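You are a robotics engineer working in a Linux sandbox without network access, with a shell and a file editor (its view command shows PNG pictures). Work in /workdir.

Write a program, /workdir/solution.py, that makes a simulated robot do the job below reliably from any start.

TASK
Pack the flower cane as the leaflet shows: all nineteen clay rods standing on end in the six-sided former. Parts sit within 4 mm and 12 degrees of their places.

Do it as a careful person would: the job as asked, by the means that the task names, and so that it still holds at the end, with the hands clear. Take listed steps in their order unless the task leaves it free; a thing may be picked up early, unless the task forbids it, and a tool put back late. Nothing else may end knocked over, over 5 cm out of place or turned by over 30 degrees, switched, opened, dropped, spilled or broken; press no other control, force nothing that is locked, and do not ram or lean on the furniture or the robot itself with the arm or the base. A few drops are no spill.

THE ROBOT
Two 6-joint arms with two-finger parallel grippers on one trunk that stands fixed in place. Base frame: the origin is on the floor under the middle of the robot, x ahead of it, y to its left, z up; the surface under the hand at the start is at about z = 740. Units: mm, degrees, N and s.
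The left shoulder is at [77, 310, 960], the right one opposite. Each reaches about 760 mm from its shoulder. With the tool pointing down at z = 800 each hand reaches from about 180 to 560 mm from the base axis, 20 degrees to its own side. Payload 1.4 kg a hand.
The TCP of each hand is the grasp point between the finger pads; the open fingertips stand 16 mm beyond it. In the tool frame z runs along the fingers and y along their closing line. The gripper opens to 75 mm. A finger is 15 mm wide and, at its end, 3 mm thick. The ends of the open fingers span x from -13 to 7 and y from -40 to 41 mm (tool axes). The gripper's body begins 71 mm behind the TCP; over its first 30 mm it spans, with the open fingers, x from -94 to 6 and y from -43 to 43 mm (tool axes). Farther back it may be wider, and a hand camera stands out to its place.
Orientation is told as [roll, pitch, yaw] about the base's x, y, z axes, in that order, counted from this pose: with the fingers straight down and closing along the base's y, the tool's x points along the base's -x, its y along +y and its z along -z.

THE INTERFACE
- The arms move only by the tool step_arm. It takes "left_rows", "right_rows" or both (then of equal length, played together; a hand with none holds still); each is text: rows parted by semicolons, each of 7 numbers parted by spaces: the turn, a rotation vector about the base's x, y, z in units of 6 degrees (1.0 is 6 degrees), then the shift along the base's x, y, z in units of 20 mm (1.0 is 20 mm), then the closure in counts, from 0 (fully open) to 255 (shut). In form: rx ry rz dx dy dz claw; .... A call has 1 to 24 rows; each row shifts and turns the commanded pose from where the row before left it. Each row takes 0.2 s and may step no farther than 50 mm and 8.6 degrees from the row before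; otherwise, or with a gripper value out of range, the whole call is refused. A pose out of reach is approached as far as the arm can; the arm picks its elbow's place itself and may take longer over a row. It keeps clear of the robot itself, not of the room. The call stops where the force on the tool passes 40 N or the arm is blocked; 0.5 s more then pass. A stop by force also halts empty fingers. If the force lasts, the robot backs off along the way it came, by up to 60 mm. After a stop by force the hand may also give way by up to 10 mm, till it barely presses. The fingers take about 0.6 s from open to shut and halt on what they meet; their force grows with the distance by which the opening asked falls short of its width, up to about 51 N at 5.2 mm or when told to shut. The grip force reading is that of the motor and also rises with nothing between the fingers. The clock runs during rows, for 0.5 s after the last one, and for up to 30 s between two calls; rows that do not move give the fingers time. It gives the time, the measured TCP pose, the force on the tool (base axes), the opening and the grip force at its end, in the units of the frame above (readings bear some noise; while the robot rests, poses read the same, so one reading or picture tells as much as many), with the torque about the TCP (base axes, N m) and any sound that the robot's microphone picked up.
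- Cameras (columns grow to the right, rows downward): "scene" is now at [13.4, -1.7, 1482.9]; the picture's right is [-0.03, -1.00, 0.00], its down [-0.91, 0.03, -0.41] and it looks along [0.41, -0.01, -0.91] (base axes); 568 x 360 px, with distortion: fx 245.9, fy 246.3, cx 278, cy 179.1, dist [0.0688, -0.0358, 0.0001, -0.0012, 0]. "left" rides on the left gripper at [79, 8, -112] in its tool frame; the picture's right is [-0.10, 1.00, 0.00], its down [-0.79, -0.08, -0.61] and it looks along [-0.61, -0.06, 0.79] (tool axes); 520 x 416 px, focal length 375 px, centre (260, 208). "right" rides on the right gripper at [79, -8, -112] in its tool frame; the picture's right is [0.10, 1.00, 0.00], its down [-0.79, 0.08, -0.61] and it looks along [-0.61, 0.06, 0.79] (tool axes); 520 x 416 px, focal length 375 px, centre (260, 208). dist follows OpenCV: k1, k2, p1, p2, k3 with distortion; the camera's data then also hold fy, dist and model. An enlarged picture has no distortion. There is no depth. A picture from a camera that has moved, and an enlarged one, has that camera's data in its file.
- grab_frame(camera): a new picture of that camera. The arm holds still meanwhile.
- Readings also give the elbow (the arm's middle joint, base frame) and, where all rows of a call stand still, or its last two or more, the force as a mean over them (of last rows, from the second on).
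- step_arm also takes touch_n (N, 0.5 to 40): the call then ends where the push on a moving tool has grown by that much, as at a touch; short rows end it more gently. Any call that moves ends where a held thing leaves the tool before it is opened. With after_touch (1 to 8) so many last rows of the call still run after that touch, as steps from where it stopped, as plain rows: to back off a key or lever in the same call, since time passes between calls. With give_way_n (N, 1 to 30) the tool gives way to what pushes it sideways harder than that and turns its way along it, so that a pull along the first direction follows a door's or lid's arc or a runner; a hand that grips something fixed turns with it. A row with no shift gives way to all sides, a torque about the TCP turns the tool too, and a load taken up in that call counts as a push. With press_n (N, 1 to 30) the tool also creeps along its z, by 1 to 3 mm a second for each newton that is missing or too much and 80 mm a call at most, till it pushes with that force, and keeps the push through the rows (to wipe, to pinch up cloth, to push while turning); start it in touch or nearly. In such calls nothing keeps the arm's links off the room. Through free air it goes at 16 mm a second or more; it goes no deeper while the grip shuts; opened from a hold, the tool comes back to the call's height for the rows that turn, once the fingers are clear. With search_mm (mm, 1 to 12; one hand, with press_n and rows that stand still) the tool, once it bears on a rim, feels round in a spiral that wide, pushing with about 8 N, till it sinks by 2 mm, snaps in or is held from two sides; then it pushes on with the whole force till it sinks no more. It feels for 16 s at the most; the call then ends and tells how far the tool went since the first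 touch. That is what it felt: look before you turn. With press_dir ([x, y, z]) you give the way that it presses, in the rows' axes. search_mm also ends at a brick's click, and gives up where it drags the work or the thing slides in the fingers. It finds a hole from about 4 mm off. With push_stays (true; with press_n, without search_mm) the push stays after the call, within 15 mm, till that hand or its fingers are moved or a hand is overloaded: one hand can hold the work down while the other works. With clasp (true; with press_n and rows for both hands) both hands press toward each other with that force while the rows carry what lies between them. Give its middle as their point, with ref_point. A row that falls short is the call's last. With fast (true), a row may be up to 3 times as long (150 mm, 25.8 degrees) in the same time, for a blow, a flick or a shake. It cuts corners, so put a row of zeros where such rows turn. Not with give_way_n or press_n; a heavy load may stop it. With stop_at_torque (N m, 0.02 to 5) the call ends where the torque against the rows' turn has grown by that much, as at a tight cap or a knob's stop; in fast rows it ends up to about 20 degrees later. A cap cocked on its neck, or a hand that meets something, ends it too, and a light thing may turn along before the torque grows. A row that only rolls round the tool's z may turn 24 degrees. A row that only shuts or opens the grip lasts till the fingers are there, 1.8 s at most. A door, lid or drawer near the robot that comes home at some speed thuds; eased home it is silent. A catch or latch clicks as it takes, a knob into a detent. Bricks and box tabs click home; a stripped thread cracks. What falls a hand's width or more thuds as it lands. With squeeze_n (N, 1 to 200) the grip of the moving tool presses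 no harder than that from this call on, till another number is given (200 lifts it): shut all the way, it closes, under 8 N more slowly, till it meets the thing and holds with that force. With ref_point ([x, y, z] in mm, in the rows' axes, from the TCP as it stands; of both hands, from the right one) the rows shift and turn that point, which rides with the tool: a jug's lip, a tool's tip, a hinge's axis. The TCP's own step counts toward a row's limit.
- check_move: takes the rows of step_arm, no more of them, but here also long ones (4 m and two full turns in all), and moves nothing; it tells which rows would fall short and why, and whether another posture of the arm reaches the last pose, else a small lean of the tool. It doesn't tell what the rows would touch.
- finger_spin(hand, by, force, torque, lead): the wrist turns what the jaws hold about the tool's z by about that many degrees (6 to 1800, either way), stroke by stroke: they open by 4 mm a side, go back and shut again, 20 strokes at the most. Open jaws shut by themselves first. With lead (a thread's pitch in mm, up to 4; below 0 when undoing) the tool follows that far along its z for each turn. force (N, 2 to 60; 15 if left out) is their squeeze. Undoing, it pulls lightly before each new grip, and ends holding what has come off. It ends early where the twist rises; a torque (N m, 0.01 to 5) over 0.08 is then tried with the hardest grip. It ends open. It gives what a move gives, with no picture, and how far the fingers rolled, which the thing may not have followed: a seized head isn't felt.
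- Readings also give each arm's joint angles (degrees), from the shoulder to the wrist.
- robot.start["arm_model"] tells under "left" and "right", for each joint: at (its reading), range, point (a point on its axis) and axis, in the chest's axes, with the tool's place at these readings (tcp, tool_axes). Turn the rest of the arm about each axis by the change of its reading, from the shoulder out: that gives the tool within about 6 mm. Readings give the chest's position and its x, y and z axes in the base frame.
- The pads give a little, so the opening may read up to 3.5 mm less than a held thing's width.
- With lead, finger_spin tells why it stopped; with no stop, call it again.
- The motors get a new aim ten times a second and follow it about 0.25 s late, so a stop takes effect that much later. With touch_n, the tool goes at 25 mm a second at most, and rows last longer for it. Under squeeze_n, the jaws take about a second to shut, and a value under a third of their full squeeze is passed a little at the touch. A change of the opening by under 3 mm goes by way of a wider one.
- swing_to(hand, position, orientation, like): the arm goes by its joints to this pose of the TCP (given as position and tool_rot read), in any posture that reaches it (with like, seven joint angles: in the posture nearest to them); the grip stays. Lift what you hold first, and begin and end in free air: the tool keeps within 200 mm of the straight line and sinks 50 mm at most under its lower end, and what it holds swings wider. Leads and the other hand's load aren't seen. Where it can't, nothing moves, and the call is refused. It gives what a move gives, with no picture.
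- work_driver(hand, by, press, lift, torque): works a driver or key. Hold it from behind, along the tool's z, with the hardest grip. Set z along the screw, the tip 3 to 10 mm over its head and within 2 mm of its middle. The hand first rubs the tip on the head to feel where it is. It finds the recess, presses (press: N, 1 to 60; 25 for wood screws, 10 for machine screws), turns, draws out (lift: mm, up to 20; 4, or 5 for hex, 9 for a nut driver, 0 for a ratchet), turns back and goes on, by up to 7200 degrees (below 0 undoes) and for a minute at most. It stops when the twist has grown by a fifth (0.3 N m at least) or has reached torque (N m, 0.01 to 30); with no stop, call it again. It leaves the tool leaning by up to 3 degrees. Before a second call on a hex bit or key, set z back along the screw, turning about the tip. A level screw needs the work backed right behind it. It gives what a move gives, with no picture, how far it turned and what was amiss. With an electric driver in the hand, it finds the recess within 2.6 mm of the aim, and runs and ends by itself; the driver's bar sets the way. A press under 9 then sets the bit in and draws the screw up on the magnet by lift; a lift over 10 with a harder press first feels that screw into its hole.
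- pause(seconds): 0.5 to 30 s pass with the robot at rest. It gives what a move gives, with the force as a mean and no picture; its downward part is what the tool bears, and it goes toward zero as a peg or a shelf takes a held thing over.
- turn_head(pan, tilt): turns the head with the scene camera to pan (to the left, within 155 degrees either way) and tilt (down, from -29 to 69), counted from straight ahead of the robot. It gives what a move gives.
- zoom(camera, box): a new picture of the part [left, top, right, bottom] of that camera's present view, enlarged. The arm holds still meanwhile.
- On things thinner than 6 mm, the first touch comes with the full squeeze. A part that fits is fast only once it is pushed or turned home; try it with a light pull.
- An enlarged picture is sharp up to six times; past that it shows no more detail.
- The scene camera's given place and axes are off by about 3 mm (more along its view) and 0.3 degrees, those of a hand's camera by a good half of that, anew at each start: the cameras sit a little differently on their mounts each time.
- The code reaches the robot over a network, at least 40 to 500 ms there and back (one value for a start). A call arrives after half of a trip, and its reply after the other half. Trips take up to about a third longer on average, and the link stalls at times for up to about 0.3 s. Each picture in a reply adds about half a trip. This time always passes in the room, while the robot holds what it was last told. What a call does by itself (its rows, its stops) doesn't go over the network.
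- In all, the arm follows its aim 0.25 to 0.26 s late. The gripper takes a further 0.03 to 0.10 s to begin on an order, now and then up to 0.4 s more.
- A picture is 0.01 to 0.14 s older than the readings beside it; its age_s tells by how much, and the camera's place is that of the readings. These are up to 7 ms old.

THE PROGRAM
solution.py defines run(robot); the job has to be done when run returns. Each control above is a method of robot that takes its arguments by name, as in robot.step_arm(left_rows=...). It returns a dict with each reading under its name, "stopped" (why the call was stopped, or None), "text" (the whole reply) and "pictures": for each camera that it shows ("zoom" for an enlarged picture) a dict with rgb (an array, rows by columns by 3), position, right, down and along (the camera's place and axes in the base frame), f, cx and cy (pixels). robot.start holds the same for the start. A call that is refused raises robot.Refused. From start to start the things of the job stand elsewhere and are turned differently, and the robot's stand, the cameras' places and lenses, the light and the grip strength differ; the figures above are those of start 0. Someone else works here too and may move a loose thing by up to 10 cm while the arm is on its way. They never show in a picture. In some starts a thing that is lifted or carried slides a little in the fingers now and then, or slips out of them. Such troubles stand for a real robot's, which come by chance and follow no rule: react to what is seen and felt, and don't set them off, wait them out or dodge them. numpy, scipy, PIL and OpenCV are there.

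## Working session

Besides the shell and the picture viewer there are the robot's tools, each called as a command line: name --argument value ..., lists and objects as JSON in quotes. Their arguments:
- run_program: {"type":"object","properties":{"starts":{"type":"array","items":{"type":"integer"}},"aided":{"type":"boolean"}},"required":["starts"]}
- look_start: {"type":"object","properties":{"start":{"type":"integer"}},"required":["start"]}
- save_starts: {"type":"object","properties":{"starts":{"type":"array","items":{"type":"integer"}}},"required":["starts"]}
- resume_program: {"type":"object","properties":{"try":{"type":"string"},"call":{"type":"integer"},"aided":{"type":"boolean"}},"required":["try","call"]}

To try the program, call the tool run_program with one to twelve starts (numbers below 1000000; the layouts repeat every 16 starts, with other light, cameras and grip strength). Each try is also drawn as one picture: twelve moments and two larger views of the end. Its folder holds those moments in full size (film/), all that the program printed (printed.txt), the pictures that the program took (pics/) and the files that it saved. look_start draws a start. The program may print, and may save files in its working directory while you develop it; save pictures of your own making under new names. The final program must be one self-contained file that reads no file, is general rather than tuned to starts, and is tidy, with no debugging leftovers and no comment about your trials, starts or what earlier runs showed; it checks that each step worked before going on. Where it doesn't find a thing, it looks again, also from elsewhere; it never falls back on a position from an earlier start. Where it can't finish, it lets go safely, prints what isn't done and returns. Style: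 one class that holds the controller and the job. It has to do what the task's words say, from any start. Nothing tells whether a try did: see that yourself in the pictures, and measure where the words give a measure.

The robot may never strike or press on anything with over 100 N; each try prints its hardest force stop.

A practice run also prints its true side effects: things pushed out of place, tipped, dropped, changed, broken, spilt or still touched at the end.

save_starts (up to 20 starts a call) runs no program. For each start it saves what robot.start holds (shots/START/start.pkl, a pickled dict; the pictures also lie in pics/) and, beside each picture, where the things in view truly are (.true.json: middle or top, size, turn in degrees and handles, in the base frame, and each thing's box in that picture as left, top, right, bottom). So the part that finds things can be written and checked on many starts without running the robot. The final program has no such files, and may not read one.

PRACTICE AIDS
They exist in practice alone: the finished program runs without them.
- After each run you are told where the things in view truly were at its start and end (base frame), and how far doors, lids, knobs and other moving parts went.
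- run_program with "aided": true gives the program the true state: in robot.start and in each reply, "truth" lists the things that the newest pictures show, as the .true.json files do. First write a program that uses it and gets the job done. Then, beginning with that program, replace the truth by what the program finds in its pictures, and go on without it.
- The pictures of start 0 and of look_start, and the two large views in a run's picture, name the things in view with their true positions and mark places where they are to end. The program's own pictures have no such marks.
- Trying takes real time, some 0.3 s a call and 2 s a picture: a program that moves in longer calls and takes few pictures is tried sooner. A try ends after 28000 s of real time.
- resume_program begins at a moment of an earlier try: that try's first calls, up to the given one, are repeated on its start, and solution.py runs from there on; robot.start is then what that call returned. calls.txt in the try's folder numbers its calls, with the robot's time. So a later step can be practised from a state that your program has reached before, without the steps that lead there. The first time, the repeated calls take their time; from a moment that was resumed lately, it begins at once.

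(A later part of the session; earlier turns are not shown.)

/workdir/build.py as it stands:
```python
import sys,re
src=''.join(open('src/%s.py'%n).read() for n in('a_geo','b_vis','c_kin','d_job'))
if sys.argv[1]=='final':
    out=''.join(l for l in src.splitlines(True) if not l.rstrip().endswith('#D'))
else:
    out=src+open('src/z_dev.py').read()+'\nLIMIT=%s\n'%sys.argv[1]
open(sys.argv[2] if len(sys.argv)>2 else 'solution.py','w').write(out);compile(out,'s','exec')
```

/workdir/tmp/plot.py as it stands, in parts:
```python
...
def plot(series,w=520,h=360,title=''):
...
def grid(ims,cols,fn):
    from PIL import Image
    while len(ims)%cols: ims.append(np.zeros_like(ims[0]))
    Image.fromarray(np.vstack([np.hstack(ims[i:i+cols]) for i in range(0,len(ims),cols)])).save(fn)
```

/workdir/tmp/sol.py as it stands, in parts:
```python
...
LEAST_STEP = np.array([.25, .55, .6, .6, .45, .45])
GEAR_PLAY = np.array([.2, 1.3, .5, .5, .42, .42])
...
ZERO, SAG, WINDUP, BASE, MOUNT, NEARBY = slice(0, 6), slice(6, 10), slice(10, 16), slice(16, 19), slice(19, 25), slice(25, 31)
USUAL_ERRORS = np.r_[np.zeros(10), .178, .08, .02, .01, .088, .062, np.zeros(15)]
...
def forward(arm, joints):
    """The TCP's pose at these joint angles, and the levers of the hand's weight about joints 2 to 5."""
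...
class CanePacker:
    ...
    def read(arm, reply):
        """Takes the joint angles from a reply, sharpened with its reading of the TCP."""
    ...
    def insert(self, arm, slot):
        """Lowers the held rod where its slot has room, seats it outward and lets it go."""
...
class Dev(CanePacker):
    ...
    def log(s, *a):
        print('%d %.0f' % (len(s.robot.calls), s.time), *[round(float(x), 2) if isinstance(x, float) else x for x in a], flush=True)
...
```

View /workdir/start0/pics/000_scene.png

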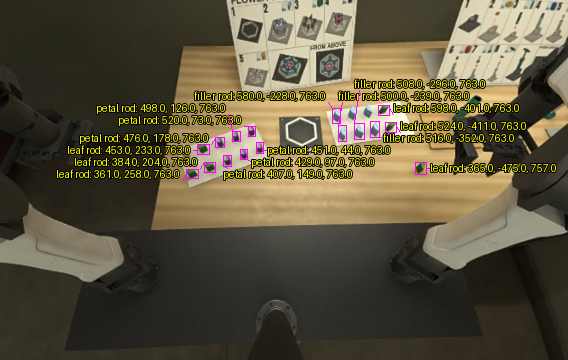

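```bash
cd /workdir && ls pics | head -30; ls runs/015_start170 | grep -v dbg_; grep -c . runs/015_start170/printed.txt; sed -n 1,140p runs/015_start170/printed.txt | cut -c1-170
```

```text
calls.txt
dbg
film
film.png
log.pkl
pics
printed.txt
solution.py
241
2 0   travel 1 14.0 [30. 30.]
3 5   travel 1 14.0 [30. 30.]
12 8 survey [467.03 -49.31] -0.15 19 51 []
12 8   travel 1 14.0 [30. 30.]
15 21 fingers 0.92 [-6.4  -1.1   3.57]
15 21   travel 1 14.0 [30. 30.]
17 24   former 1 148 0.97 444 [-4.91 11.86 -3.59  1.86  2.98  1.08]
17 24   travel 1 14.0 [30. 30.]
19 29   former 1 31 0.95 462 [ 2.84  1.35  2.67  1.1  -0.66 -0.21]
19 29   travel 1 14.0 [30. 30.]
21 36   former 1 25 0.94 454 [ 1.34 -2.64 -1.99 -0.75  0.18  0.03]
21 36 calibrated left [-0.38  0.04 -0.37 -2.62  0.   -0.5   0.12 -0.2  -1.5   0.87  0.45  0.06  0.17  0.07  0.18  0.09 -8.85  3.93 -0.96  0.25 -0.27  0.56 -0.31 -0.17  0.
21 36   travel 1 14.0 [30. 30.]
23 43   travel 1 14.0 [30. 30.]
26 48 fingers 1.0 [-3.32 -0.21  0.69]
26 48   travel 1 14.0 [30. 30.]
28 51   former 1 145 0.88 404 [-4.07 -1.44 -2.45 -2.74 -0.09  5.41]
28 51   travel 1 14.0 [30. 30.]
30 56   former 1 32 0.92 459 [ 1.3   0.25  0.52  0.42  0.29 -0.05]
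30 56   travel 1 14.0 [30. 30.]
32 62   former 1 23 0.94 466 [-0.61  1.41  1.98  0.53 -0.02  0.31]
32 62 calibrated right [-0.67 -0.09  0.   -0.87  0.19 -3.92  0.1  -0.04 -0.39 -0.25  0.48  0.08  0.14  0.09  0.17  0.09 -3.33 -1.06 -0.13 -1.08  0.6   0.49 -0.17 -0.33  1
32 62 plan filler 30 right [ 512.93 -251.36  763.  ] cost 7.1 width 14.4 False tilt 10
32 62   travel 2 2.0 [30.   10.21]
34 68   fits filler [(np.float64(0.98), np.float64(0.68), np.float64(1.98), -89)]
34 68   rod 17 [-0.77 -1.42 -1.09 -0.    0.    1.3 ]
34 68 plan filler 30 right [ 512.69 -252.11  762.27] cost 7.2 width 14.4 False tilt 10
35 71   settle 0 [ 0.14  0.91  0.1   0.09 -0.04  0.11]
36 73   settle 0 [-0.34  0.02 -0.4   0.06  0.32 -0.01]
37 76   grip 14.2 14.4
39 78   held 1 0.97 89 [-0.73 -0.1  -0.45  0.35  0.19 -0.15] gap 14.2
39 78 set down [ 330. -200.  757.] 7.1
39 78   travel 1 14.0 [30. 30.]
41 84   still held 0.96 82 0.7 [-0.18  0.23 -0.15  0.4   0.26 -0.35]
42 87   settle 0 [ 2.24 -0.56  1.8  -0.01 -0.59 -0.39]
45 93 plan filler 30 left [ 328.09 -201.    757.  ] cost 2.6 width 14.4 True tilt 35
45 93   travel 1 2.5 [18.49 30.  ]
47 100   travel 1 5.2 [30. 30.]
50 110   fits filler [(np.float64(0.99), np.float64(0.73), np.float64(1.99), 30)]
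50 110   rod 18 [-1.78 -1.87  4.5   0.   -0.   -0.18]
50 110 plan filler 30 left [ 326.95 -202.14  759.95] cost 2.1 width 14.4 True tilt 35
52 114   settle 1 [-0.25  0.86  0.42 -0.02 -0.17  0.09]
56 121   settle 3 [ 0.02  0.07  2.38  0.7  -0.21  0.6 ]
57 124   grip 14.1 14.4
59 126   held 1 0.96 91 [-1.36  0.04  0.61 -0.57 -1.01 -0.43] gap 14.1
59 126 insert cost 1.4 drop 2.5 room 2.5 [-2.  0.] [0.6 0. ]
59 126   travel 1 9.5 [30. 30.]
61 130   still held 0.72 48 0.5 [ 0.06 -0.08 -0.16  0.07  0.26 -0.  ]
61 130   former 1 20 0.96 335 [ 1.74 -1.67 -0.9  -0.35 -0.1   0.26]
66 139   settle 4 [ 0.06  1.13 -0.82 -0.12  0.25 -0.25]
67 139   still held 0.81 48 0.7 [ 0.14 -0.17 -0.24 -0.15  0.17 -0.13]
67 139   former 1 11 0.94 284 [-0.98 -0.52  0.17 -0.07  0.18 -0.01]
68 141   settle 0 [-0.24  0.17  0.88  0.01  0.13 -0.08]
69 144   settle 0 [-0.28 -1.16  0.3   0.21 -0.1   0.08]
70 144   still held 0.79 46 0.9 [-0.19  0.18 -0.06  0.16  0.34 -0.43]
70 144   former 1 10 0.95 324 [-0.35 -0.26  0.15  0.04  0.1  -0.09]
73 150   settle 2 [-0.6   0.2  -1.06  0.29  0.22 -0.28]
74 150   still held 0.87 45 0.9 [-0.09 -0.06 -0.18  0.24  0.36 -0.34]
74 150   former 1 10 0.94 308 [-0.49 -0.12 -1.47 -0.1   0.2   0.02]
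78 158   settle 4 [-0.61 -0.22 -1.5   0.22  0.15 -0.29]
79 159   settle 1 [ 0.96 -0.03 -1.45  0.19  0.37  0.02]
80 159   still held 0.86 43 1.0 [-0.07 -0.16 -0.24  0.35  0.3  -0.37]
80 159   former 1 8 0.95 321 [ 0.18  0.04  0.37  0.03 -0.02 -0.01]
80 159   release [-0.62  0.16  3.58 -0.2  -0.34 -0.01]
83 164   former 1 21 0.87 179 [ 0.53  1.12 -0.75  0.01 -0.15  0.1 ]
83 164   placed filler 30 0.87 79 [-1.01  0.18  0.03 -0.05  0.06  0.09]
83 164 plan filler 90 right [ 523.67 -307.12  763.  ] cost 1.4 width 14.4 True tilt 20
83 164   travel 1 2.4 [18.42 30.  ]
85 173   travel 1 2.0 [30.   14.78]
87 178   fits filler [(np.float64(0.93), np.float64(0.69), np.float64(1.93), 71)]
87 178   rod 18 [-1.46 -2.7  -1.41 -0.   -0.    0.98]
87 178 plan filler 90 right [ 523.15 -308.56  762.  ] cost 0.9 width 14.4 True tilt 20
90 184   settle 2 [-0.2   0.16  4.04 -0.19  0.33 -0.17]
94 191   settle 3 [ 0.98  0.88  2.64  0.14  0.06 -0.03]
95 193   grip 14.2 14.4
97 196   held 1 0.95 86 [-0.68 -0.06  0.81  0.43 -0.32 -0.16] gap 14.2
97 196 insert cost 0.6 drop 2.5 room 2.5 [-2.  0.] [0.6 0. ]
97 196   travel 2 2.0 [19.14 14.  ]
99 201   still held 0.77 70 1.2 [-0.56  0.    0.14  0.15  0.72 -0.42]
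99 201   former 1 20 0.93 333 [ 1.45  0.87  1.98  0.34 -0.21  0.01]
102 207   settle 2 [-0.06 -0.82  0.71 -0.13  0.    0.09]
103 210   settle 0 [-0.62  0.85 -0.87 -0.1   0.13  0.24]
104 210   still held 0.88 79 0.8 [-0.52 -0.07  0.23 -0.16  0.46 -0.23]
104 210   former 1 11 0.91 325 [-0.21  0.67 -0.47 -0.19 -0.08 -0.12]
107 216   settle 2 [ 0.18  0.89  0.57 -0.17  0.22 -0.61]
108 216   still held 0.83 71 0.4 [-0.49 -0.08  0.33 -0.14  0.08 -0.24]
108 216   former 1 9 0.91 315 [ 0.07  0.38 -0.1  -0.13 -0.15  0.01]
109 218   settle 1 [-0.54 -0.13  0.79 -0.53  0.63 -0.45]
110 220   settle 1 [ 0.67  0.02  0.97 -0.57  0.84  0.06]
111 220   still held 0.8 67 0.4 [-0.05 -0.06 -0.02 -0.23  0.19  0.1 ]
111 220   former 1 6 0.92 317 [-0.03 -0.33 -0.39 -0.02  0.05 -0.  ]
111 220   release [-0.02 -0.21  1.9   0.54 -0.85 -0.07]
114 224   former 1 21 0.85 225 [ 0.31 -0.83 -0.83  0.16 -0.09 -0.03]
114 224   placed filler 90 0.85 86 [ 0.25  0.42  0.11 -0.03  0.11  0.06]
114 224 plan filler -30 right [ 517.01 -194.3   763.  ] cost 0.8 width 14.4 True tilt 20
114 224   travel 2 2.0 [15.51  8.69]
116 228   fits filler [(np.float64(1.0), np.float64(0.67), np.float64(2.0), -106)]
116 228   rod 14 [ 0.1  -0.35 -0.9  -0.   -0.    4.01]
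116 228 plan filler -30 right [ 517.09 -194.56  762.29] cost 1.2 width 14.4 True tilt 20
117 231   settle 0 [0.14 0.92 0.9  0.07 0.1  0.01]
118 233   settle 0 [-0.51  0.39 -0.46 -0.11 -0.12  0.26]
119 235   grip 14.2 14.4
121 238   held 1 0.96 86 [-1.11 -0.05 -1.98  0.11 -0.52  0.27] gap 14.2
121 238 insert cost 0.6 drop 2.5 room 2.5 [-2.  0.] [0.6 0. ]
121 238   travel 1 2.0 [30.   14.21]
123 242   still held 0.76 68 0.8 [-0.17 -0.38  0.16 -0.3   0.37 -0.02]
123 242   former 1 18 0.9 396 [ 0.22  0.11 -0.55  0.15  0.23 -0.11]
124 244   settle 0 [ 0.2   0.97  1.22  0.5  -0.03  0.1 ]
125 247   settle 0 [ 0.4  -1.03 -0.18 -0.17 -0.1  -0.43]
126 247   still held 0.88 80 1.0 [-0.34 -0.84  0.5  -0.5   0.17 -0.04]
126 247   former 1 11 0.88 362 [0.32 0.4  0.36 0.09 0.03 0.09]
129 253   settle 2 [-0.16  0.54  2.19  0.09  0.43  0.06]
130 253   still held 0.9 75 0.6 [-0.27 -0.41  0.32 -0.05  0.11 -0.17]
130 253   former 1 10 0.87 333 [-0.35 -0.26 -1.   -0.07  0.12  0.01]
130 253   settle 0 [-0.34  0.15  1.16 -0.01  0.49  0.06]
131 255   settle 1 [ 1.38 -0.46  0.79 -0.1   0.54 -0.24]
132 255   still held 0.81 70 0.6 [-0.24 -0.24  0.24  0.09  0.19 -0.11]
132 255   former 1 4 0.88 323 [-0.37  0.74  0.11  0.07  0.04  0.04]
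132 255   release [-0.36  0.05  1.63  0.08 -0.59  0.24]
135 259   former 1 18 0.88 319 [ 0.39 -0.36 -0.35  0.01 -0.    0.02]
135 259   placed filler -30 0.87 101 [-0.5  -0.97  0.36  0.24  0.12  0.29]
135 259 plan filler 150 right [ 586.98 -313.51  763.  ] cost 6.0 width 14.4 False tilt 25
135 259   travel 2 2.0 [18.32  8.35]
137 266   fits filler [(np.float64(0.94), np.float64(0.69), np.float64(1.94), -94)]
137 266   rod 15 [ 1.46 -1.38 -0.7   0.   -0.   -4.12]
137 266 plan filler 150 right [ 587.94 -314.5   762.45] cost 6.3 width 14.4 False tilt 25
138 269   settle 0 [-0.97 -1.15  0.54  0.03  0.22  0.  ]
140 273   settle 1 [-0.24  0.1   0.15  0.27  0.11  0.14]
141 275   grip 14.2 14.4
143 278   held 1 1.0 92 [-0.45  0.05  0.42 -0.19  0.11  0.06] gap 14.2
143 278 set down [ 410. -280.  757.] 5.8
143 278   travel 1 13.0 [30. 30.]
145 283   still held 0.97 91 0.5 [-0.05 -0.37 -0.28 -0.02 -0.22 -0.15]
147 288   settle 1 [ 1.93  0.03 -0.6  -0.03 -0.31 -1.04]
150 294 plan filler 150 right [ 409.36 -279.9   757.  ] cost 0.6 width 14.4 True tilt 10
150 294   travel 1 0.3 [17.67 12.4 ]
153 302   fits filler [(np.float64(0.98), np.float64(0.58), np.float64(1.98), -180)]
153 302   rod 16 [-0.27  0.51 -0.92  0.    0.   -0.06]
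153 302 plan filler 150 right [ 409.28 -279.55  756.4 ] cost 0.6 width 14.4 True tilt 10
154 304   settle 0 [ 0.05  1.17 -0.64  0.42 -0.15 -0.04]
```

```bash
cd /workdir && cat tmp/mo.py; cat tmp/t_plan.py; cat tmp/t_acc.py; cat dev/x3.py
```

```text
import sys
from PIL import Image
def mont(files,out,cols=2,scale=1.0):
    ims=[Image.open(f).convert('RGB') for f in files]
    w=max(i.width for i in ims);h=max(i.height for i in ims)
    rows=(len(ims)+cols-1)//cols
    M=Image.new('RGB',(w*cols,h*rows))
    for k,i in enumerate(ims): M.paste(i,((k%cols)*w,(k//cols)*h))
    if scale!=1: M=M.resize((int(M.width*scale),int(M.height*scale)),Image.LANCZOS)
    M.save(out)
if __name__=='__main__':
    mont(sys.argv[4:],sys.argv[1],int(sys.argv[2]),float(sys.argv[3]))
import sys,glob,os
os.system('python build.py 19 tmp/sol.py');exec(open('tmp/sol.py').read())
class Fake:
    Refused=KeyError
    def __init__(s,st,log):
        s.start=st;s.calls=[];s.P=[l for l in log if l[0]=='grab_frame'][0][2];s.Z=[l[2] for l in log if l[0]=='zoom' and l[1]['camera']=='scene']
    def turn_head(s,**k):pass
    def grab_frame(s,**k):return s.P
    def zoom(s,**k):return s.Z.pop(0)
for f in sorted(glob.glob('runs/01[01]*/log.pkl')):
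    if sys.argv[1:] and f[14:17] not in sys.argv[1:]: continue
    st,log=pickle.load(open(f,'rb'));j=Dev(Fake(st,log));j.log=lambda *a:0;t0=time.time()
    for a in j.arms:a.parked=True
    j.survey();out=[]
    while j.open_slots():
        slot=j.next_slot();rods=[r for r in j.loose if r.kind==slot.kind];s=''
        for _ in range(3):
            try:p=j.plan(slot,rods)
            except RuntimeError as e: s+='FAIL';p=None;break
            for a in j.arms:a.parked=a is not p.arm
            s+=p.arm.side[0].upper()+'%d'%np.degrees(np.arcsin(-(p.rod.pose@p.grip)[2,0])).round()+('' if stands(p.rod.pose) else 'ly')+('w' if p.width>25 else '')
            j.loose=[r for r in j.loose if r is not p.rod]
            if p.direct: s+=':%.0f'%p.cost;break
            g=Record(poses=p.grip[None],widths=np.array([p.width]),costs=np.zeros(1))
            c,_,pl=j.best_staging(p.arm,p.rod,g,np.zeros(1),*j.staging(p.rod,slot));pl=pl@END_OVER_END if pl[2,2]<0 else pl
            rods=[Record(kind=slot.kind,pose=pl,sure=False)];j.loose+=rods;s+='>'
        slot.rod=Record(kind=slot.kind,pose=j.former@slot.place);out.append(s)
    print(f[14:17],j.former[:2,3].round(),len(j.spots),'%.0fs'%(time.time()-t0),' '.join(out),flush=True)
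exec(open('tmp/sol.py').read())
import glob,sys
moves=[]
for f in sorted(glob.glob('runs/%s*/drop.pkl'%sys.argv[1])): moves+=pickle.load(open(f,'rb'))[1]
for f in sorted(glob.glob('runs/%s*/log.pkl'%sys.argv[1])): moves+=pickle.load(open(f,'rb'))[2]
moves=[m for m in moves if m[6]]
run=np.array([m[1] for m in moves]);err=np.array([m[5] for m in moves]);lag=np.array([m[4] for m in moves])
for j in range(6):
    s=''
    for lo,hi in((-199,-5),(-5,-LEAST_STEP[j]),(-LEAST_STEP[j],-.001),(-.001,.001),(.001,LEAST_STEP[j]),(LEAST_STEP[j],5),(5,199)):
        k=(run[:,j]>lo)&(run[:,j]<=hi)
        s+='|%3d %5.2f±%.2f %5.2f±%.2f'%(k.sum(),err[k,j].mean(),err[k,j].std(),lag[k,j].mean(),lag[k,j].std()) if k.sum()>2 else '|'+' '*25
    print(j+1,s)

def run(robot):
    rec = Recorder(robot); job = Dev(rec); job.snaps = []; job.snapshot = lambda: 0; job.draw = lambda *a: 0
    for arm in job.arms: job.resync(arm, arm.reading)
    job.survey(); out = []; rng = np.random.default_rng(int(robot.start['left_position'][0] * 10)); t0 = time.time()
    def grip_pose(rod, arm, tilt, off, depth=8.):
        tilts = np.array([tilt]); T = rod.pose; corners = carry(T, RODS[rod.kind].corners); top = corners[:, 2].max()
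        pad = np.insert(np.vstack([dotted(PAD * s + (1 - s) * PAD.mean(0), 1) for s in (1, .8, .6)]), 1, 0, axis=1)
        pads = carry(level_pose(0, tilts, (0, 0, 0)), pad); lowest = pads[..., 2].min(1)
        used = pads[..., 2] < lowest[:, None] + depth; ahead = (pads[..., 0] * used).sum(1) / used.sum(1); best = []
        for (angle, x, y, cost), sign in itertools.product(RODS[rod.kind].grips, (1, -1)):
            if cost > 1: continue
            across = sign * unit(T[:3, :3] @ spin(2, angle)[:, 0] * [1, 1, 0]); span, front = corners @ across, np.cross(across, UP)
            middle = carry(T, np.array([x, y, 0.])); middle = (middle + across * ((span.max() + span.min()) / 2 - middle @ across)) * [1, 1, 0]
            H = level_pose(math.degrees(math.atan2(front[1], front[0])), tilts, middle - np.outer(ahead - off, front) + np.outer(top - depth - lowest, UP))[0]
            best.append((float(strain(arm, H)) + float(strain(arm, raised(H, 40))) + np.linalg.norm(difference(H, hand_pose(arm))[3:]) / 100, H, np.ptp(span), angle))
        return min(best, key=lambda b: b[0])
    try:
      petals = [r for r in job.loose if r.kind == 'petal' and stands(r.pose)]
      arm = job.arms[0] if np.mean([r.pose[1, 3] for r in petals]) > 0 else job.arms[1]
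      job.calibrate(arm)
      rods = sorted([r for r in job.loose if r.kind != 'filler' and stands(r.pose) and grip_pose(r, arm, 0, 0)[0] < 6], key=lambda r: grip_pose(r, arm, 0, 0)[0])
      conds = list(itertools.product((0, 18, 35), (-4, -2, 0, 2, 4), (6, 50))) * 2; rng.shuffle(conds)
      rod = None
      for n, (tilt, off, play) in enumerate(conds):
        if time.time() - t0 > 1100: break
        try:
            if rod is None or n % 12 == 0:
                if not rods: break
                rod = rods.pop(0)
                job.travel(arm, raised(grip_pose(rod, arm, tilt, off)[1], 28), 36); job.sight_rod(arm, rod)
            c, H, width, angle = grip_pose(rod, arm, tilt, off)
            if not np.isfinite(c): continue
            arm.claw = int(255 * (1 - (width + 15) / 75))
            job.reach(arm, raised(hand_pose(arm), 8), raised(H, 24), raised(H, 14), stride=12); job.resync(arm, arm.command); job.sight_rod(arm, rod)
            c, H, width, angle = grip_pose(rod, arm, tilt, off)
            level = pose(spin(2, math.degrees(math.atan2(-H[0, 1], H[1, 1]))), H[:3, 3])
            job.settle(arm, make_aim(raised(H, 14), raised(level, 14), 1.5, 1, 3, 1.2, 2, 1.5), 2)
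            job.lower(arm, make_aim(H, level, 1.2, 1.2, 1, 1.2, 2, 1.5), 12, 3)
            seat = invert(hand_pose(arm)) @ rod.pose; job.jaws(arm, 0); gap = arm.gap
            job.loose = [r for r in job.loose if r is not rod]
            arm.held = Record(kind=rod.kind, pose=seat, width=width); ground = rod.pose[2, 3]
            job.reach(arm, raised(H, 22), stride=8); job.sight_held(arm, True)
            P = pose(spin(2, heading(rod.pose)), rod.pose[:3, 3] + 9.5 * UP)
            job.lower(arm, make_aim(P @ invert(arm.held.pose), P, 3, 3, 1.2, 1, 1, 3), 10, 2)
            before = hand_pose(arm) @ arm.held.pose; held = arm.held.pose; arm.held = None
            job.jaws(arm, min(width + play, 75)); job.loose.append(rod)
            rod.pose = pose(spin(2, heading(before)), (*before[:2, 3], ground)); rod.sure = True
            row = dict(kind=rod.kind, angle=angle, tilt=tilt, off=off, play=play, held=held, before=before, hand=hand_pose(arm), ground=ground, after=None, gap=gap, width=width); out.append(row)
            job.sight_rod(arm, rod); row['after'] = rod.pose.copy(); row['truth'] = [t for t in rec.calls[-1][2].get('truth', []) if 'rod' in str(t)]
            job.log('DROP', rod.kind, angle, tilt, off, play, level[:3, :3].T @ (rod.pose[:3, 3] - before[:3, 3]))
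        except RuntimeError as e:
            job.log('LOST', e, tilt, off, play); arm.held = None; job.jaws(arm, 50); job.reach(arm, raised(hand_pose(arm), 30)); rod = None
    except BaseException:
        traceback.print_exc(file=__import__('sys').stdout)
    pickle.dump((out, job.moves), open('drop.pkl', 'wb'))
    print('\n' * 1200, len(out))
```

View /workdir/runs/015_start162/film.png

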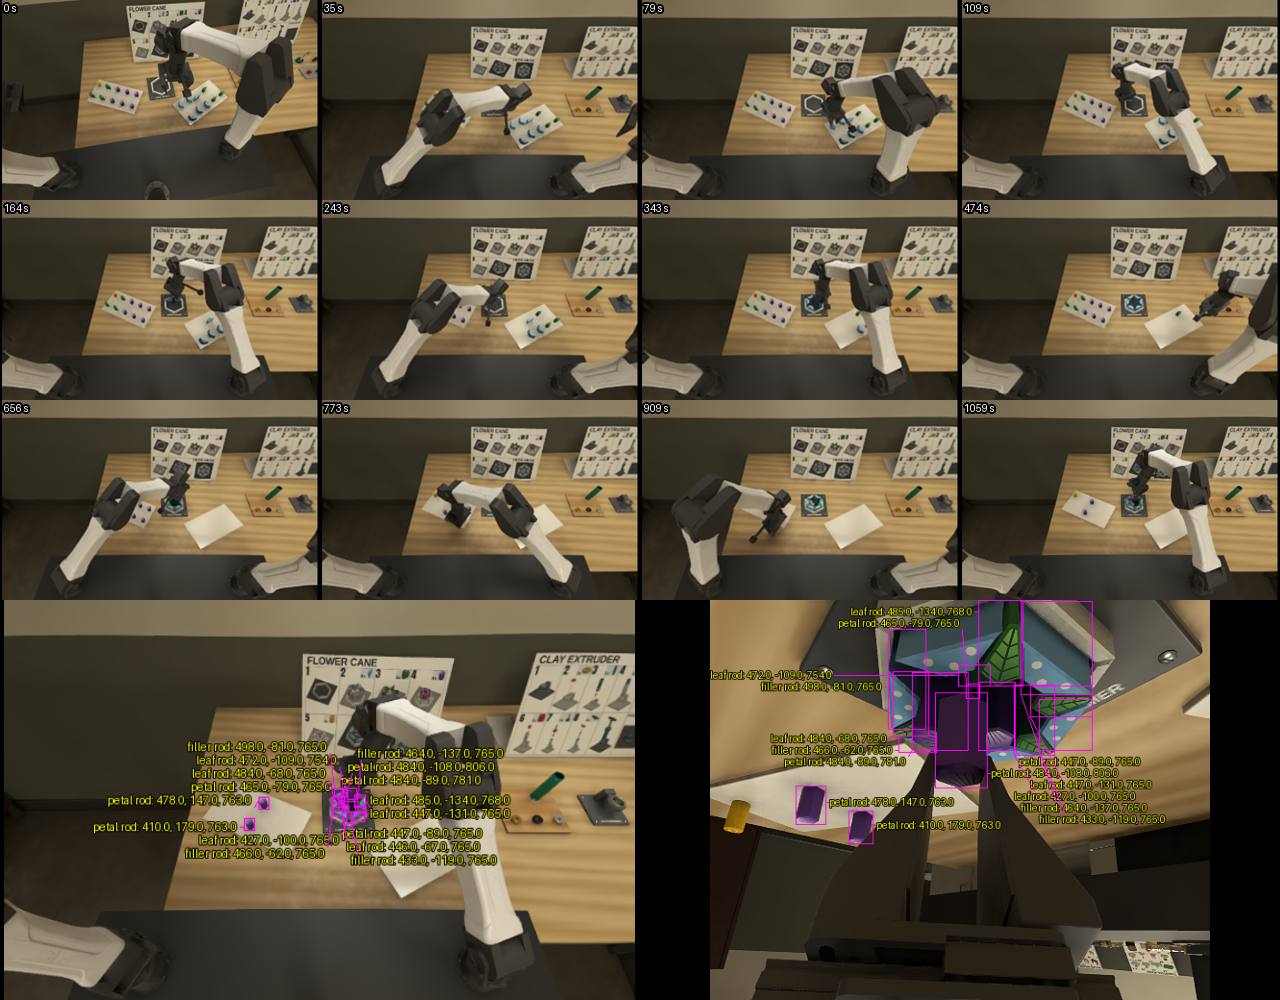

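```bash
cd /workdir && grep -n -E "placed|release|insert|TROUBLE|STOP|other|plan " runs/015_start162/printed.txt | cut -c1-150 | tail -70; ls runs/015_start162/dbg_* | tail -12
```

```text
238:234 496   placed leaf 0 0.07 7 [ 2.01 -0.11  0.06  0.01  0.15 -1.98]
239:234 496    other leaf 60 0.7 82 [-1.21 -0.06 -0.23  0.68 -0.37  3.26]
240:234 496 plan leaf 120 right [ 405.98 -344.33  763.  ] cost 2.3 width 16.8 True tilt -0
244:236 504 plan leaf 120 right [ 404.22 -345.35  762.19] cost 2.6 width 16.8 True tilt -0
249:242 517 insert cost 2.6 drop 15.5 room 2.2 [-7.   0.2] [0.2 0.4]
260:253 541   release [-0.77  0.72 16.08 -0.02  0.14 -0.35]
262:256 546    other filler 150 0.72 56 [ 0.9  -0.58 -0.39 -0.16  0.08  0.07]
263:256 546    other leaf 0 0.07 3 [ 1.24  0.01 -0.03 -0.01 -0.02  0.05]
264:256 546    other leaf 60 0.86 76 [-1.78 -0.11 -0.04  0.3  -0.27  3.47]
265:256 546   placed leaf 120 0.83 70 [-0.14  0.89  0.07  0.8  -0.31 -0.34]
266:256 546 plan leaf 180 left [465.08 281.76 763.  ] cost 4.7 width 16.8 True tilt 30
271:260 560 plan leaf 180 left [465.5  283.56 760.93] cost 4.4 width 16.8 True tilt 30
276:267 575 insert cost 3.6 drop 15.5 room 2.4 [-4.8 -0.6] [0.6 0. ]
290:283 606   release [-0.21 -0.83 13.95  0.16 -0.27 -0.12]
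292:286 611    other filler 90 0.72 58 [-0.76 -0.32  0.17  0.16 -0.01  1.73]
293:286 611   placed leaf 180 0.91 74 [ 0.54 -1.13  0.26  0.21 -0.15  0.01]
294:286 611 plan leaf -60 left [507.68 196.29 763.  ] cost 6.5 width 16.8 True tilt 40
298:289 621 plan leaf -60 left [506.9  197.46 761.35] cost 6.3 width 16.8 True tilt 40
303:295 635 insert cost 4.8 drop 14.5 room 2.3 [-7.  -0.4] [ 0.4 -0.2]
314:308 661   release [-2.28 -0.25 13.12 -0.42  0.38 -0.08]
316:311 666    other filler -90 0.79 58 [-0.48 -1.1  -0.46 -0.11  0.66 -0.37]
317:311 666    other leaf 0 0.01 1 [ 1.45 -0.22  0.04  0.01 -0.   -0.02]
318:311 666   placed leaf -60 0.12 14 [-2.43 -0.54  0.09  0.32  0.19  0.81]
319:311 666 plan leaf -120 left [439.74 228.25 763.  ] cost 7.2 width 16.8 False tilt 0
323:313 675 plan leaf -120 left [439.87 229.19 761.64] cost 7.5 width 16.8 False tilt 0
332:327 708 plan leaf -120 right [287.98 119.87 757.  ] cost 2.8 width 16.8 True tilt -0
337:331 722 plan leaf -120 right [287.34 122.82 759.87] cost 2.5 width 16.8 True tilt -0
342:339 739 insert cost 2.7 drop 15.5 room 2.1 [-7.  -0.8] [-0.2 -0.6]
353:348 757   release [-1.05 -0.55 15.28  0.09  0.07  0.02]
355:351 762    other filler -30 0.56 14 [ 1.49  0.07  0.13 -0.02  0.21 -0.22]
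356:351 762   placed leaf -120 0.75 61 [-1.04 -0.48  0.41  0.8  -0.12  0.38]
357:351 762    other leaf -60 0.06 2 [-2.32 -0.66 -0.07  0.03 -0.   -0.1 ]
358:351 762 plan petal 90 right [365.74  72.49 763.  ] cost 2.7 width 19.3 True tilt 10
362:354 773 plan petal 90 right [365.45  74.36 764.76] cost 3.2 width 19.3 True tilt 10
367:361 787 insert cost 2.8 drop 16.5 room 2.4 [-5.   0.6] [-0.4  0.2]
378:370 806   release [-0.72 -1.45 16.47 -0.16 -0.11  0.66]
380:373 811    other filler 90 0.81 76 [ 0.29 -0.36  0.23 -0.32  0.22 -0.92]
381:373 811    other filler -30 0.85 56 [ 1.35 -0.21  0.11  0.04  1.36 -0.16]
382:373 811    other leaf 0 0.02 1 [ 1.4  -0.06 -0.01  0.   -0.    0.08]
383:373 811    other leaf 60 0.84 59 [-0.43 -1.14  0.15 -0.2  -0.16  1.65]
384:373 811    other leaf -60 0.16 14 [-1.75 -0.73 -0.15 -0.26 -0.25  0.53]
385:373 811   placed petal 90 0.39 35 [ 0.72 -1.69  0.24  0.03  0.32 -0.66]
386:373 811 plan petal 150 right [433.44  40.44 763.  ] cost 3.4 width 19.9 True tilt 20
390:375 818 plan petal 150 right [433.75  42.11 764.06] cost 3.8 width 19.9 True tilt 20
395:380 829 insert cost 2.9 drop 15.5 room 1.0 [-1.4  0. ] [1. 0.]
407:398 866   release [ 1.27 -0.76 15.44 -0.1   0.2  -0.18]
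409:401 871    other leaf 0 0.03 2 [ 1.43  0.33 -0.07 -0.03  0.01  0.24]
410:401 871    other leaf 120 0.8 63 [ 0.22  0.42 -0.27  0.87  0.12  0.09]
411:401 871    other leaf 180 0.92 76 [ 0.87 -0.26  0.14 -0.02 -0.03 -0.08]
412:401 871    other leaf -60 0.15 17 [-1.93 -0.28  0.13 -0.05  0.04 -0.44]
413:401 871    other petal 90 0.15 11 [-1.27 -1.44 -0.04 -0.05 -0.01  3.31]
414:401 871   placed petal 150 0.94 64 [ 1.25 -1.17  0.55 -0.1   0.07 -0.04]
415:401 871 plan petal 30 left [389.86 123.96 763.  ] cost 7.6 width 19.3 False tilt -0
420:405 890 plan petal 30 left [389.74 125.1  763.91] cost 7.4 width 19.3 False tilt 0
429:416 916 plan petal 30 right [288.75 121.51 757.  ] cost 3.0 width 19.3 True tilt -0
434:420 930 plan petal 30 right [287.8  124.37 759.05] cost 2.8 width 19.3 True tilt -0
439:428 947 insert cost 2.6 drop 14.5 room 0.6 [ 0.2 -1.6] [ 1.  -0.6]
454:454 999   release [ 1.02 -1.32 17.15 -0.08 -0.05  0.81]
456:457 1004    other leaf 0 0.01 1 [ 1.3  -0.13  0.    0.   -0.01  0.03]
457:457 1004    other leaf -60 0.31 27 [-1.94 -0.56  0.03  0.15  0.18  1.39]
458:457 1004   placed petal 30 0.12 11 [ 0.63 -1.    0.08  0.05 -0.02  1.97]
459:457 1004    other petal 90 0.15 13 [-0.39 -1.5  -0.04 -0.    0.08  1.68]
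460:457 1004    other petal 150 0.81 57 [ 0.73 -0.88  0.43  0.21 -0.07  0.  ]
461:457 1004 plan petal -30 right [458.13  91.9  763.  ] cost 4.9 width 19.9 True tilt 30
465:459 1014 plan petal -30 right [457.86  93.87 763.9 ] cost 5.1 width 19.9 True tilt 30
470:466 1029 insert cost 3.9 drop 14.5 room -0.3 [0.  0.6] [0.8 1. ]
481:482 1058 TROUBLE the petal rod can't be made out in the fingers
487:    if direct and self.insert(arm, slot):
489:  File "solution.py", line 1470, in insert
499:During handling of the above exception, another exception occurred:
runs/015_start162/dbg_0431_120.jpg
runs/015_start162/dbg_0438_121.jpg
runs/015_start162/dbg_0451_122.jpg
runs/015_start162/dbg_0454_123.jpg
runs/015_start162/dbg_0457_124.jpg
runs/015_start162/dbg_0457_125.jpg
runs/015_start162/dbg_0459_126.jpg
runs/015_start162/dbg_0466_127.jpg
runs/015_start162/dbg_0469_128.jpg
runs/015_start162/dbg_0474_129.jpg
runs/015_start162/dbg_0474_130.jpg
runs/015_start162/dbg_0482_131.jpg
```

```bash
cd /workdir && cat dev/x2.py tmp/t_x2.py tmp/t_hyst.py; python build.py 19 tmp/sol.py; python tmp/t_x2.py 2>&1 | tail -40
```

```text
def run(robot):
    rec = Recorder(robot); job = Dev(rec); job.snaps = []; job.snapshot = lambda: 0; job.draw = lambda *a: 0; job.log = lambda *a: 0
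    for arm in job.arms: job.resync(arm)
    arm = job.arms[1]
    H = level_pose(50, 25, (480, -60, 850)); job.travel(arm, H, 20); out = []
    def swing(c):
        T = forward(arm, c)[0]
        r = rec.swing_to(hand='right', position=T[:3, 3].tolist(), orientation=Rotation.from_matrix(T[:3, :3] @ FINGERS_DOWN).as_euler('xyz', degrees=True).tolist())
        job.read(arm, r); arm.command = c.copy(); job.time = r['time']
    def note(tag): out.append((tag, arm.command.copy(), arm.reading.copy(), job.time))
    q0 = links_for(arm, H); dq = links_for(arm, raised(H, -10)) - q0; s = np.where(dq >= 0, 1., -1); s[0] = 1; s[4] = -1; s[5] = 1
    band = np.where(s > 0, USUAL_LAG[0], -USUAL_LAG[1]); back = np.maximum(np.abs(dq) * 1.5, [.8, 1.2, 1, 1.2, 1.2, 1.2]); rng = np.random.default_rng(0)
    for tag in ('swing', 'slow', 'slowsync', 'long'):
        for i in range(12):
            q = q0 + rng.normal(size=6) * .25
            a, m, e = q - s * (back + band), q - s * back + s * band, q + s * band
            if tag == 'swing': swing(a); swing(e)
            else:
                if tag == 'slow': job.send(arm, [(a + e) / 2, a, a, a])
                else: swing(a)
                prof = [.2, .4, .55, .7, .8, .88, .94, .98, 1, 1, 1] if tag != 'long' else [.33, .67, 1] + [1] * 10
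                job.send(arm, [m] + [m + (e - m) * t for t in prof])
            note(tag)
    for tag in ('sw', 'st'):
      for j, amp in ((3, 1.5), (2, 1.7)):
        swing(q0)
        for v in np.r_[np.linspace(0, 1, 9), np.linspace(1, -1, 17)[1:], np.linspace(-1, 1, 17)[1:]]:
            c = q0.copy(); c[j] += v * amp
            swing(c) if tag == 'sw' else job.send(arm, [c] * 5)
            note(tag + str(j))
    pickle.dump((out, vars(arm)), open('hyst.pkl', 'wb'))
    print(rec.calls[-90][2]['text'][-200:])
import pickle,sys,os,numpy as np
exec(open('tmp/sol.py').read())
sys.path.insert(0,'tmp');from plot import *
ims=[]
for run in sys.argv[1:]:
    out,arm=pickle.load(open(run+'/hyst.pkl','rb'));arm=Record(**arm);D={}
    for t,c,q,tm in out:D.setdefault(t,[]).append((c,q,np.full(6,tm)))
    for t,v in D.items():
        c,q,tm=np.array(v).transpose(1,0,2)
        if t[-1] in '23':
            j=int(t[-1]);ims.append(plot([(c[:,j]-c[0,j],q[:,j]-c[0,j]),(c[:,j]-c[0,j],q[:,0]-c[0,0])],380,280,t));print(t,'J1 sd',q[:,0].std().round(3),'dt',np.diff(tm[:,0]).mean().round(1));continue
        e=difference(forward(arm,c-(c-q).mean(0))[0],forward(arm,q)[0])
        print('%8s'%t,'lag',(c-q).mean(0),'sd',(c-q).std(0),'tcp sd',e.std(0)[:3],'dt',np.diff(tm[:,0]).mean().round(1))
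grid(ims,4,'tmp/m.png')
import pickle,sys,os,numpy as np
os.system('python build.py 19 tmp/sol.py');exec(open('tmp/sol.py').read())
sys.path.insert(0,'tmp');from plot import *
ims=[];D={}
for run in sys.argv[1:]:
    out,arm,F=pickle.load(open(run+'/hyst.pkl','rb'));arm=Record(**arm)
    for j in range(6):
        O=[o for o in out if o[0]==j];q0=O[0][2]
        cam=lambda q:hand_pose(arm,q)@arm.camera
        C0=cam(q0);F0=C0@O[0][3]
        J=difference(cam(q0+.01*np.eye(6))@O[0][3],F0).T/.01
        vis=[]
        for o in O:
            d=difference(F0,C0@o[3]);W=o[4]
            P=np.eye(6)/.03**2;P[j,j]=0
            vis.append(np.linalg.solve(J.T@W@J+P,J.T@W@d)[j])
        c=np.array([o[1][j]-q0[j] for o in O]);q=np.array([o[2][j]-q0[j] for o in O]);v=np.array(vis)
        oth=np.array([o[2]-q0 for o in O]);oth[:,j]=0
        D[run,j]=c,q,v
        print(run[-3:],j,'others drift',np.ptp(oth,axis=0))
        if run==sys.argv[1]: ims.append((plot([(c,q),(c,v)],400,300,'J%d cmd->read(red),link(green)'%(j+1))))
for j in range(6): ims.append(plot([(D[r,j][0]-D[r,j][1],D[r,j][1]-D[r,j][2]) for r in sys.argv[1:]],400,300,'J%d c-q -> read-link'%(j+1)))
grid(ims,3,'tmp/m.png');pickle.dump(D,open('tmp/hyst.pkl','wb'))
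Traceback (most recent call last):
  File "/workdir/tmp/t_x2.py", line 14, in <module>
    grid(ims,4,'tmp/m.png')
    ~~~~^^^^^^^^^^^^^^^^^^^
  File "/workdir/tmp/plot.py", line 20, in grid
    Image.fromarray(np.vstack([np.hstack(ims[i:i+cols]) for i in range(0,len(ims),cols)])).save(fn)
                    ~~~~~~~~~^^^^^^^^^^^^^^^^^^^^^^^^^^^^^^^^^^^^^^^^^^^^^^^^^^^^^^^^^^^^
ValueError: need at least one array to concatenate
```

```bash
cd /workdir && ls runs/017*/ | head -20; python tmp/t_x2.py runs/017_start162 runs/017_start175 2>&1 | tail -40
```

```text
runs/017_start162/:
calls.txt
film
film.png
hyst.pkl
pics
printed.txt
solution.py

runs/017_start175/:
calls.txt
film
film.png
hyst.pkl
pics
printed.txt
solution.py
   swing lag [ 0.48  1.51  1.05 -1.51 -0.91  1.06] sd [0.05 0.11 0.31 0.19 0.09 0.08] tcp sd [0.72 0.4  0.83] dt 2.1
    slow lag [ 0.37  1.28  0.63 -0.84 -0.63  0.54] sd [0.08 0.11 0.11 0.17 0.15 0.11] tcp sd [0.55 0.59 0.82] dt 4.8
slowsync lag [ 0.38  1.2   0.75 -0.83 -0.68  0.55] sd [0.05 0.1  0.18 0.2  0.11 0.12] tcp sd [0.43 0.35 0.69] dt 4.3
    long lag [ 0.3   1.17  0.81 -0.93 -0.52  0.62] sd [0.04 0.1  0.17 0.16 0.06 0.1 ] tcp sd [0.51 0.38 0.65] dt 4.7
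sw3 J1 sd 0.035 dt 1.0
sw2 J1 sd 0.041 dt 1.0
st3 J1 sd 0.04 dt 1.8
st2 J1 sd 0.043 dt 1.8
   swing lag [ 0.49  1.48  1.02 -1.35 -0.87  0.93] sd [0.07 0.12 0.26 0.13 0.12 0.1 ] tcp sd [0.7  0.43 0.63] dt 1.7
    slow lag [ 0.41  1.14  0.69 -0.79 -0.7   0.48] sd [0.06 0.12 0.3  0.25 0.09 0.09] tcp sd [0.71 0.47 1.  ] dt 4.4
slowsync lag [ 0.39  1.11  0.82 -0.83 -0.63  0.48] sd [0.1  0.15 0.28 0.25 0.13 0.12] tcp sd [0.67 0.65 0.8 ] dt 3.9
    long lag [ 0.35  1.12  0.83 -0.82 -0.57  0.52] sd [0.07 0.19 0.29 0.2  0.08 0.14] tcp sd [0.66 0.63 0.76] dt 4.3
sw3 J1 sd 0.038 dt 0.8
sw2 J1 sd 0.035 dt 0.8
st3 J1 sd 0.049 dt 1.6
st2 J1 sd 0.038 dt 1.6
```

View /workdir/tmp/m.png

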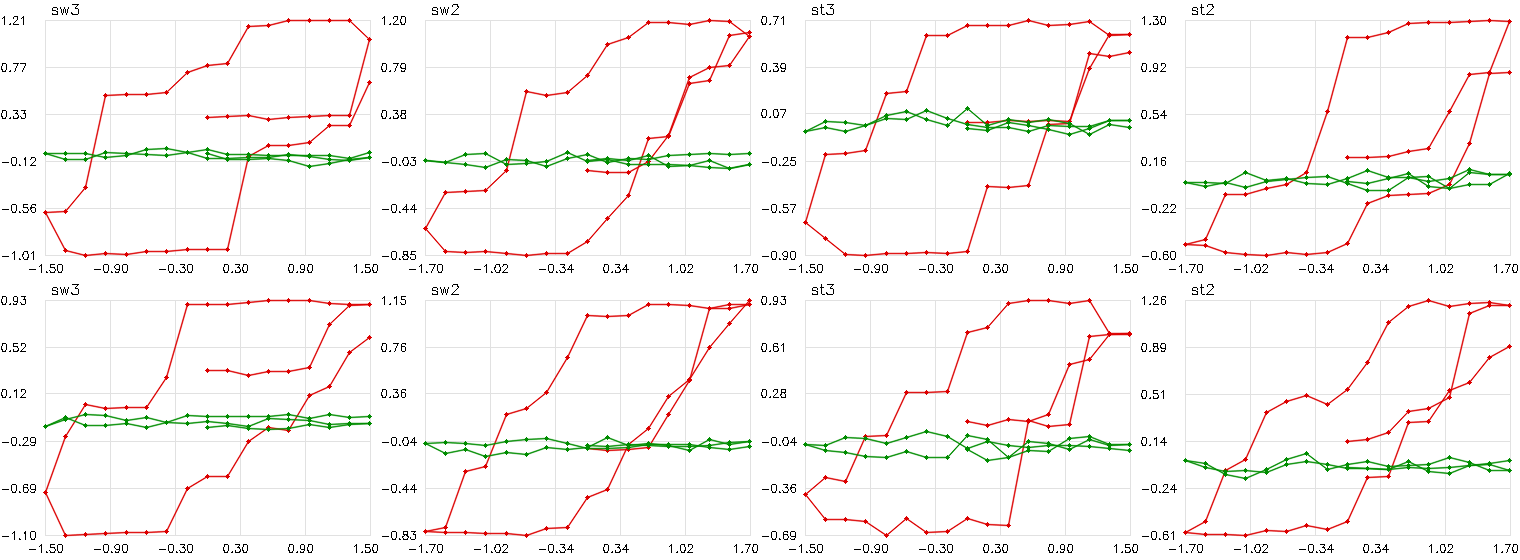

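```bash
cd /workdir && cat > tmp/t_lag2.py <<'E'
exec(open('tmp/sol.py').read())
import glob
rows=[]
for f in sorted(glob.glob('runs/018*/drop.pkl')):
    mv=pickle.load(open(f,'rb'))[1]
    for m in mv:
        if m[6]: rows.append((f[14:17]+m[0][0],m))
print(len(rows),set(r[0] for r in rows))
arm=Record(shoulder=np.zeros(3))
for j in range(6):
  for s in (1,-1):
    R=[(k,m) for k,m in rows if m[1][j]*s>1.5*LEAST_STEP[j]]
    if len(R)<10: continue
    cr=np.array([m[4][j] for k,m in R]); y=cr+USUAL_ERRORS[WINDUP][j]*np.tanh(cr/GEAR_PLAY[j])
    q=np.array([m[7] for k,m in R]);lev=forward(arm,q)[1];keys=sorted(set(k for k,m in R))
    D=np.array([[k==kk for kk in keys] for k,m in R],float)
    run=np.array([abs(m[1][j]) for k,m in R])
    X=np.c_[D,(lev[:,j-1] if 1<=j<=4 else lev[:,0]),np.log(run/3)]
    b=np.linalg.lstsq(X,y,rcond=None)[0]
    print(j+1,s,len(R),'mean %.2f sd %.2f res %.2f'%(y.mean(),y.std(),(y-X@b).std()),'per start',np.array([y[D[:,i]>0].mean() for i in range(len(keys))]),'lever %.2f (lev %.2f±%.2f) logrun %.2f'%(b[-2],X[:,-2].mean(),X[:,-2].std(),b[-1]))
E
python tmp/t_lag2.py
```

```text
1400 {'166l', '170r', '170l', '162l', '162r', '166r', '175l', '175r'}
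1 1 127 mean 0.54 sd 0.12 res 0.11 per start [0.57 0.5  0.55 0.55] lever -0.05 (lev 0.96±0.13) logrun -0.02
1 -1 128 mean -0.52 sd 0.12 res 0.11 per start [-0.53 -0.72 -0.5  -0.7  -0.46 -0.67 -0.56 -0.76] lever 0.03 (lev 0.96±0.14) logrun 0.01
2 1 837 mean 1.23 sd 0.20 res 0.16 per start [1.24 1.15 1.24 1.29] lever 1.04 (lev 0.97±0.11) logrun -0.01
2 -1 418 mean -1.63 sd 0.26 res 0.17 per start [-1.65 -0.89 -1.51 -1.02 -1.67 -1.21 -1.73 -0.59] lever -1.70 (lev 0.96±0.11) logrun -0.06
3 1 176 mean 0.74 sd 0.25 res 0.23 per start [0.8  0.66 0.64 0.71 0.83 0.65 0.61] lever 0.56 (lev 0.57±0.04) logrun -0.04
3 -1 100 mean -1.04 sd 0.28 res 0.26 per start [-1.17 -0.88 -1.07 -1.19 -1.03] lever 0.06 (lev 0.59±0.05) logrun -0.04
4 1 453 mean 0.61 sd 0.26 res 0.25 per start [0.6  0.74 0.62 0.63 0.68 0.72 0.52] lever 0.95 (lev 0.03±0.06) logrun 0.03
4 -1 806 mean -0.66 sd 0.28 res 0.25 per start [-0.65 -0.69 -0.72 -0.58 -0.48] lever -1.59 (lev 0.03±0.06) logrun -0.05
5 1 189 mean 0.75 sd 0.17 res 0.15 per start [0.85 0.73 0.7  0.61 0.74] lever -1.92 (lev 0.00±0.03) logrun -0.02
5 -1 171 mean -0.81 sd 0.20 res 0.14 per start [-0.83  0.3  -0.84 -0.78 -0.83] lever -5.17 (lev 0.01±0.02) logrun 0.04
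6 1 244 mean 0.60 sd 0.17 res 0.15 per start [0.51 0.55 0.71 0.64 0.6  0.58] lever 0.17 (lev 0.95±0.13) logrun -0.02
6 -1 235 mean -0.61 sd 0.16 res 0.15 per start [-0.55 -0.68 -0.63 -0.39 -0.61 -0.29] lever 0.04 (lev 0.98±0.12) logrun 0.00
```

```bash
cd /workdir && cat > tmp/t_play.py <<'E'
import pickle,sys,numpy as np
sys.path.insert(0,'tmp');from plot import *
D=pickle.load(open('tmp/hyst.pkl','rb'));runs=sorted(set(r for r,j in D));ims=[]
for j in (0,1,4):
    ims.append(plot([(D[r,j][1],D[r,j][1]-D[r,j][2]) for r in runs],500,300,'J%d read -> read-link'%(j+1)))
for j in (0,1,4):
    ims.append(plot([(D[r,j][0]-D[r,j][1],D[r,j][1]-D[r,j][2]) for r in runs],500,300,'J%d c-q -> read-link'%(j+1)))
for j in (0,1,4):
    r=runs[0];ims.append(plot([(D[r,j][0],D[r,j][1]),(D[r,j][0],D[r,j][2])],500,300,'J%d c -> read, link'%(j+1)))
grid(ims,3,'tmp/m.png')
E
python tmp/t_play.py
```

```text
(no output)
```

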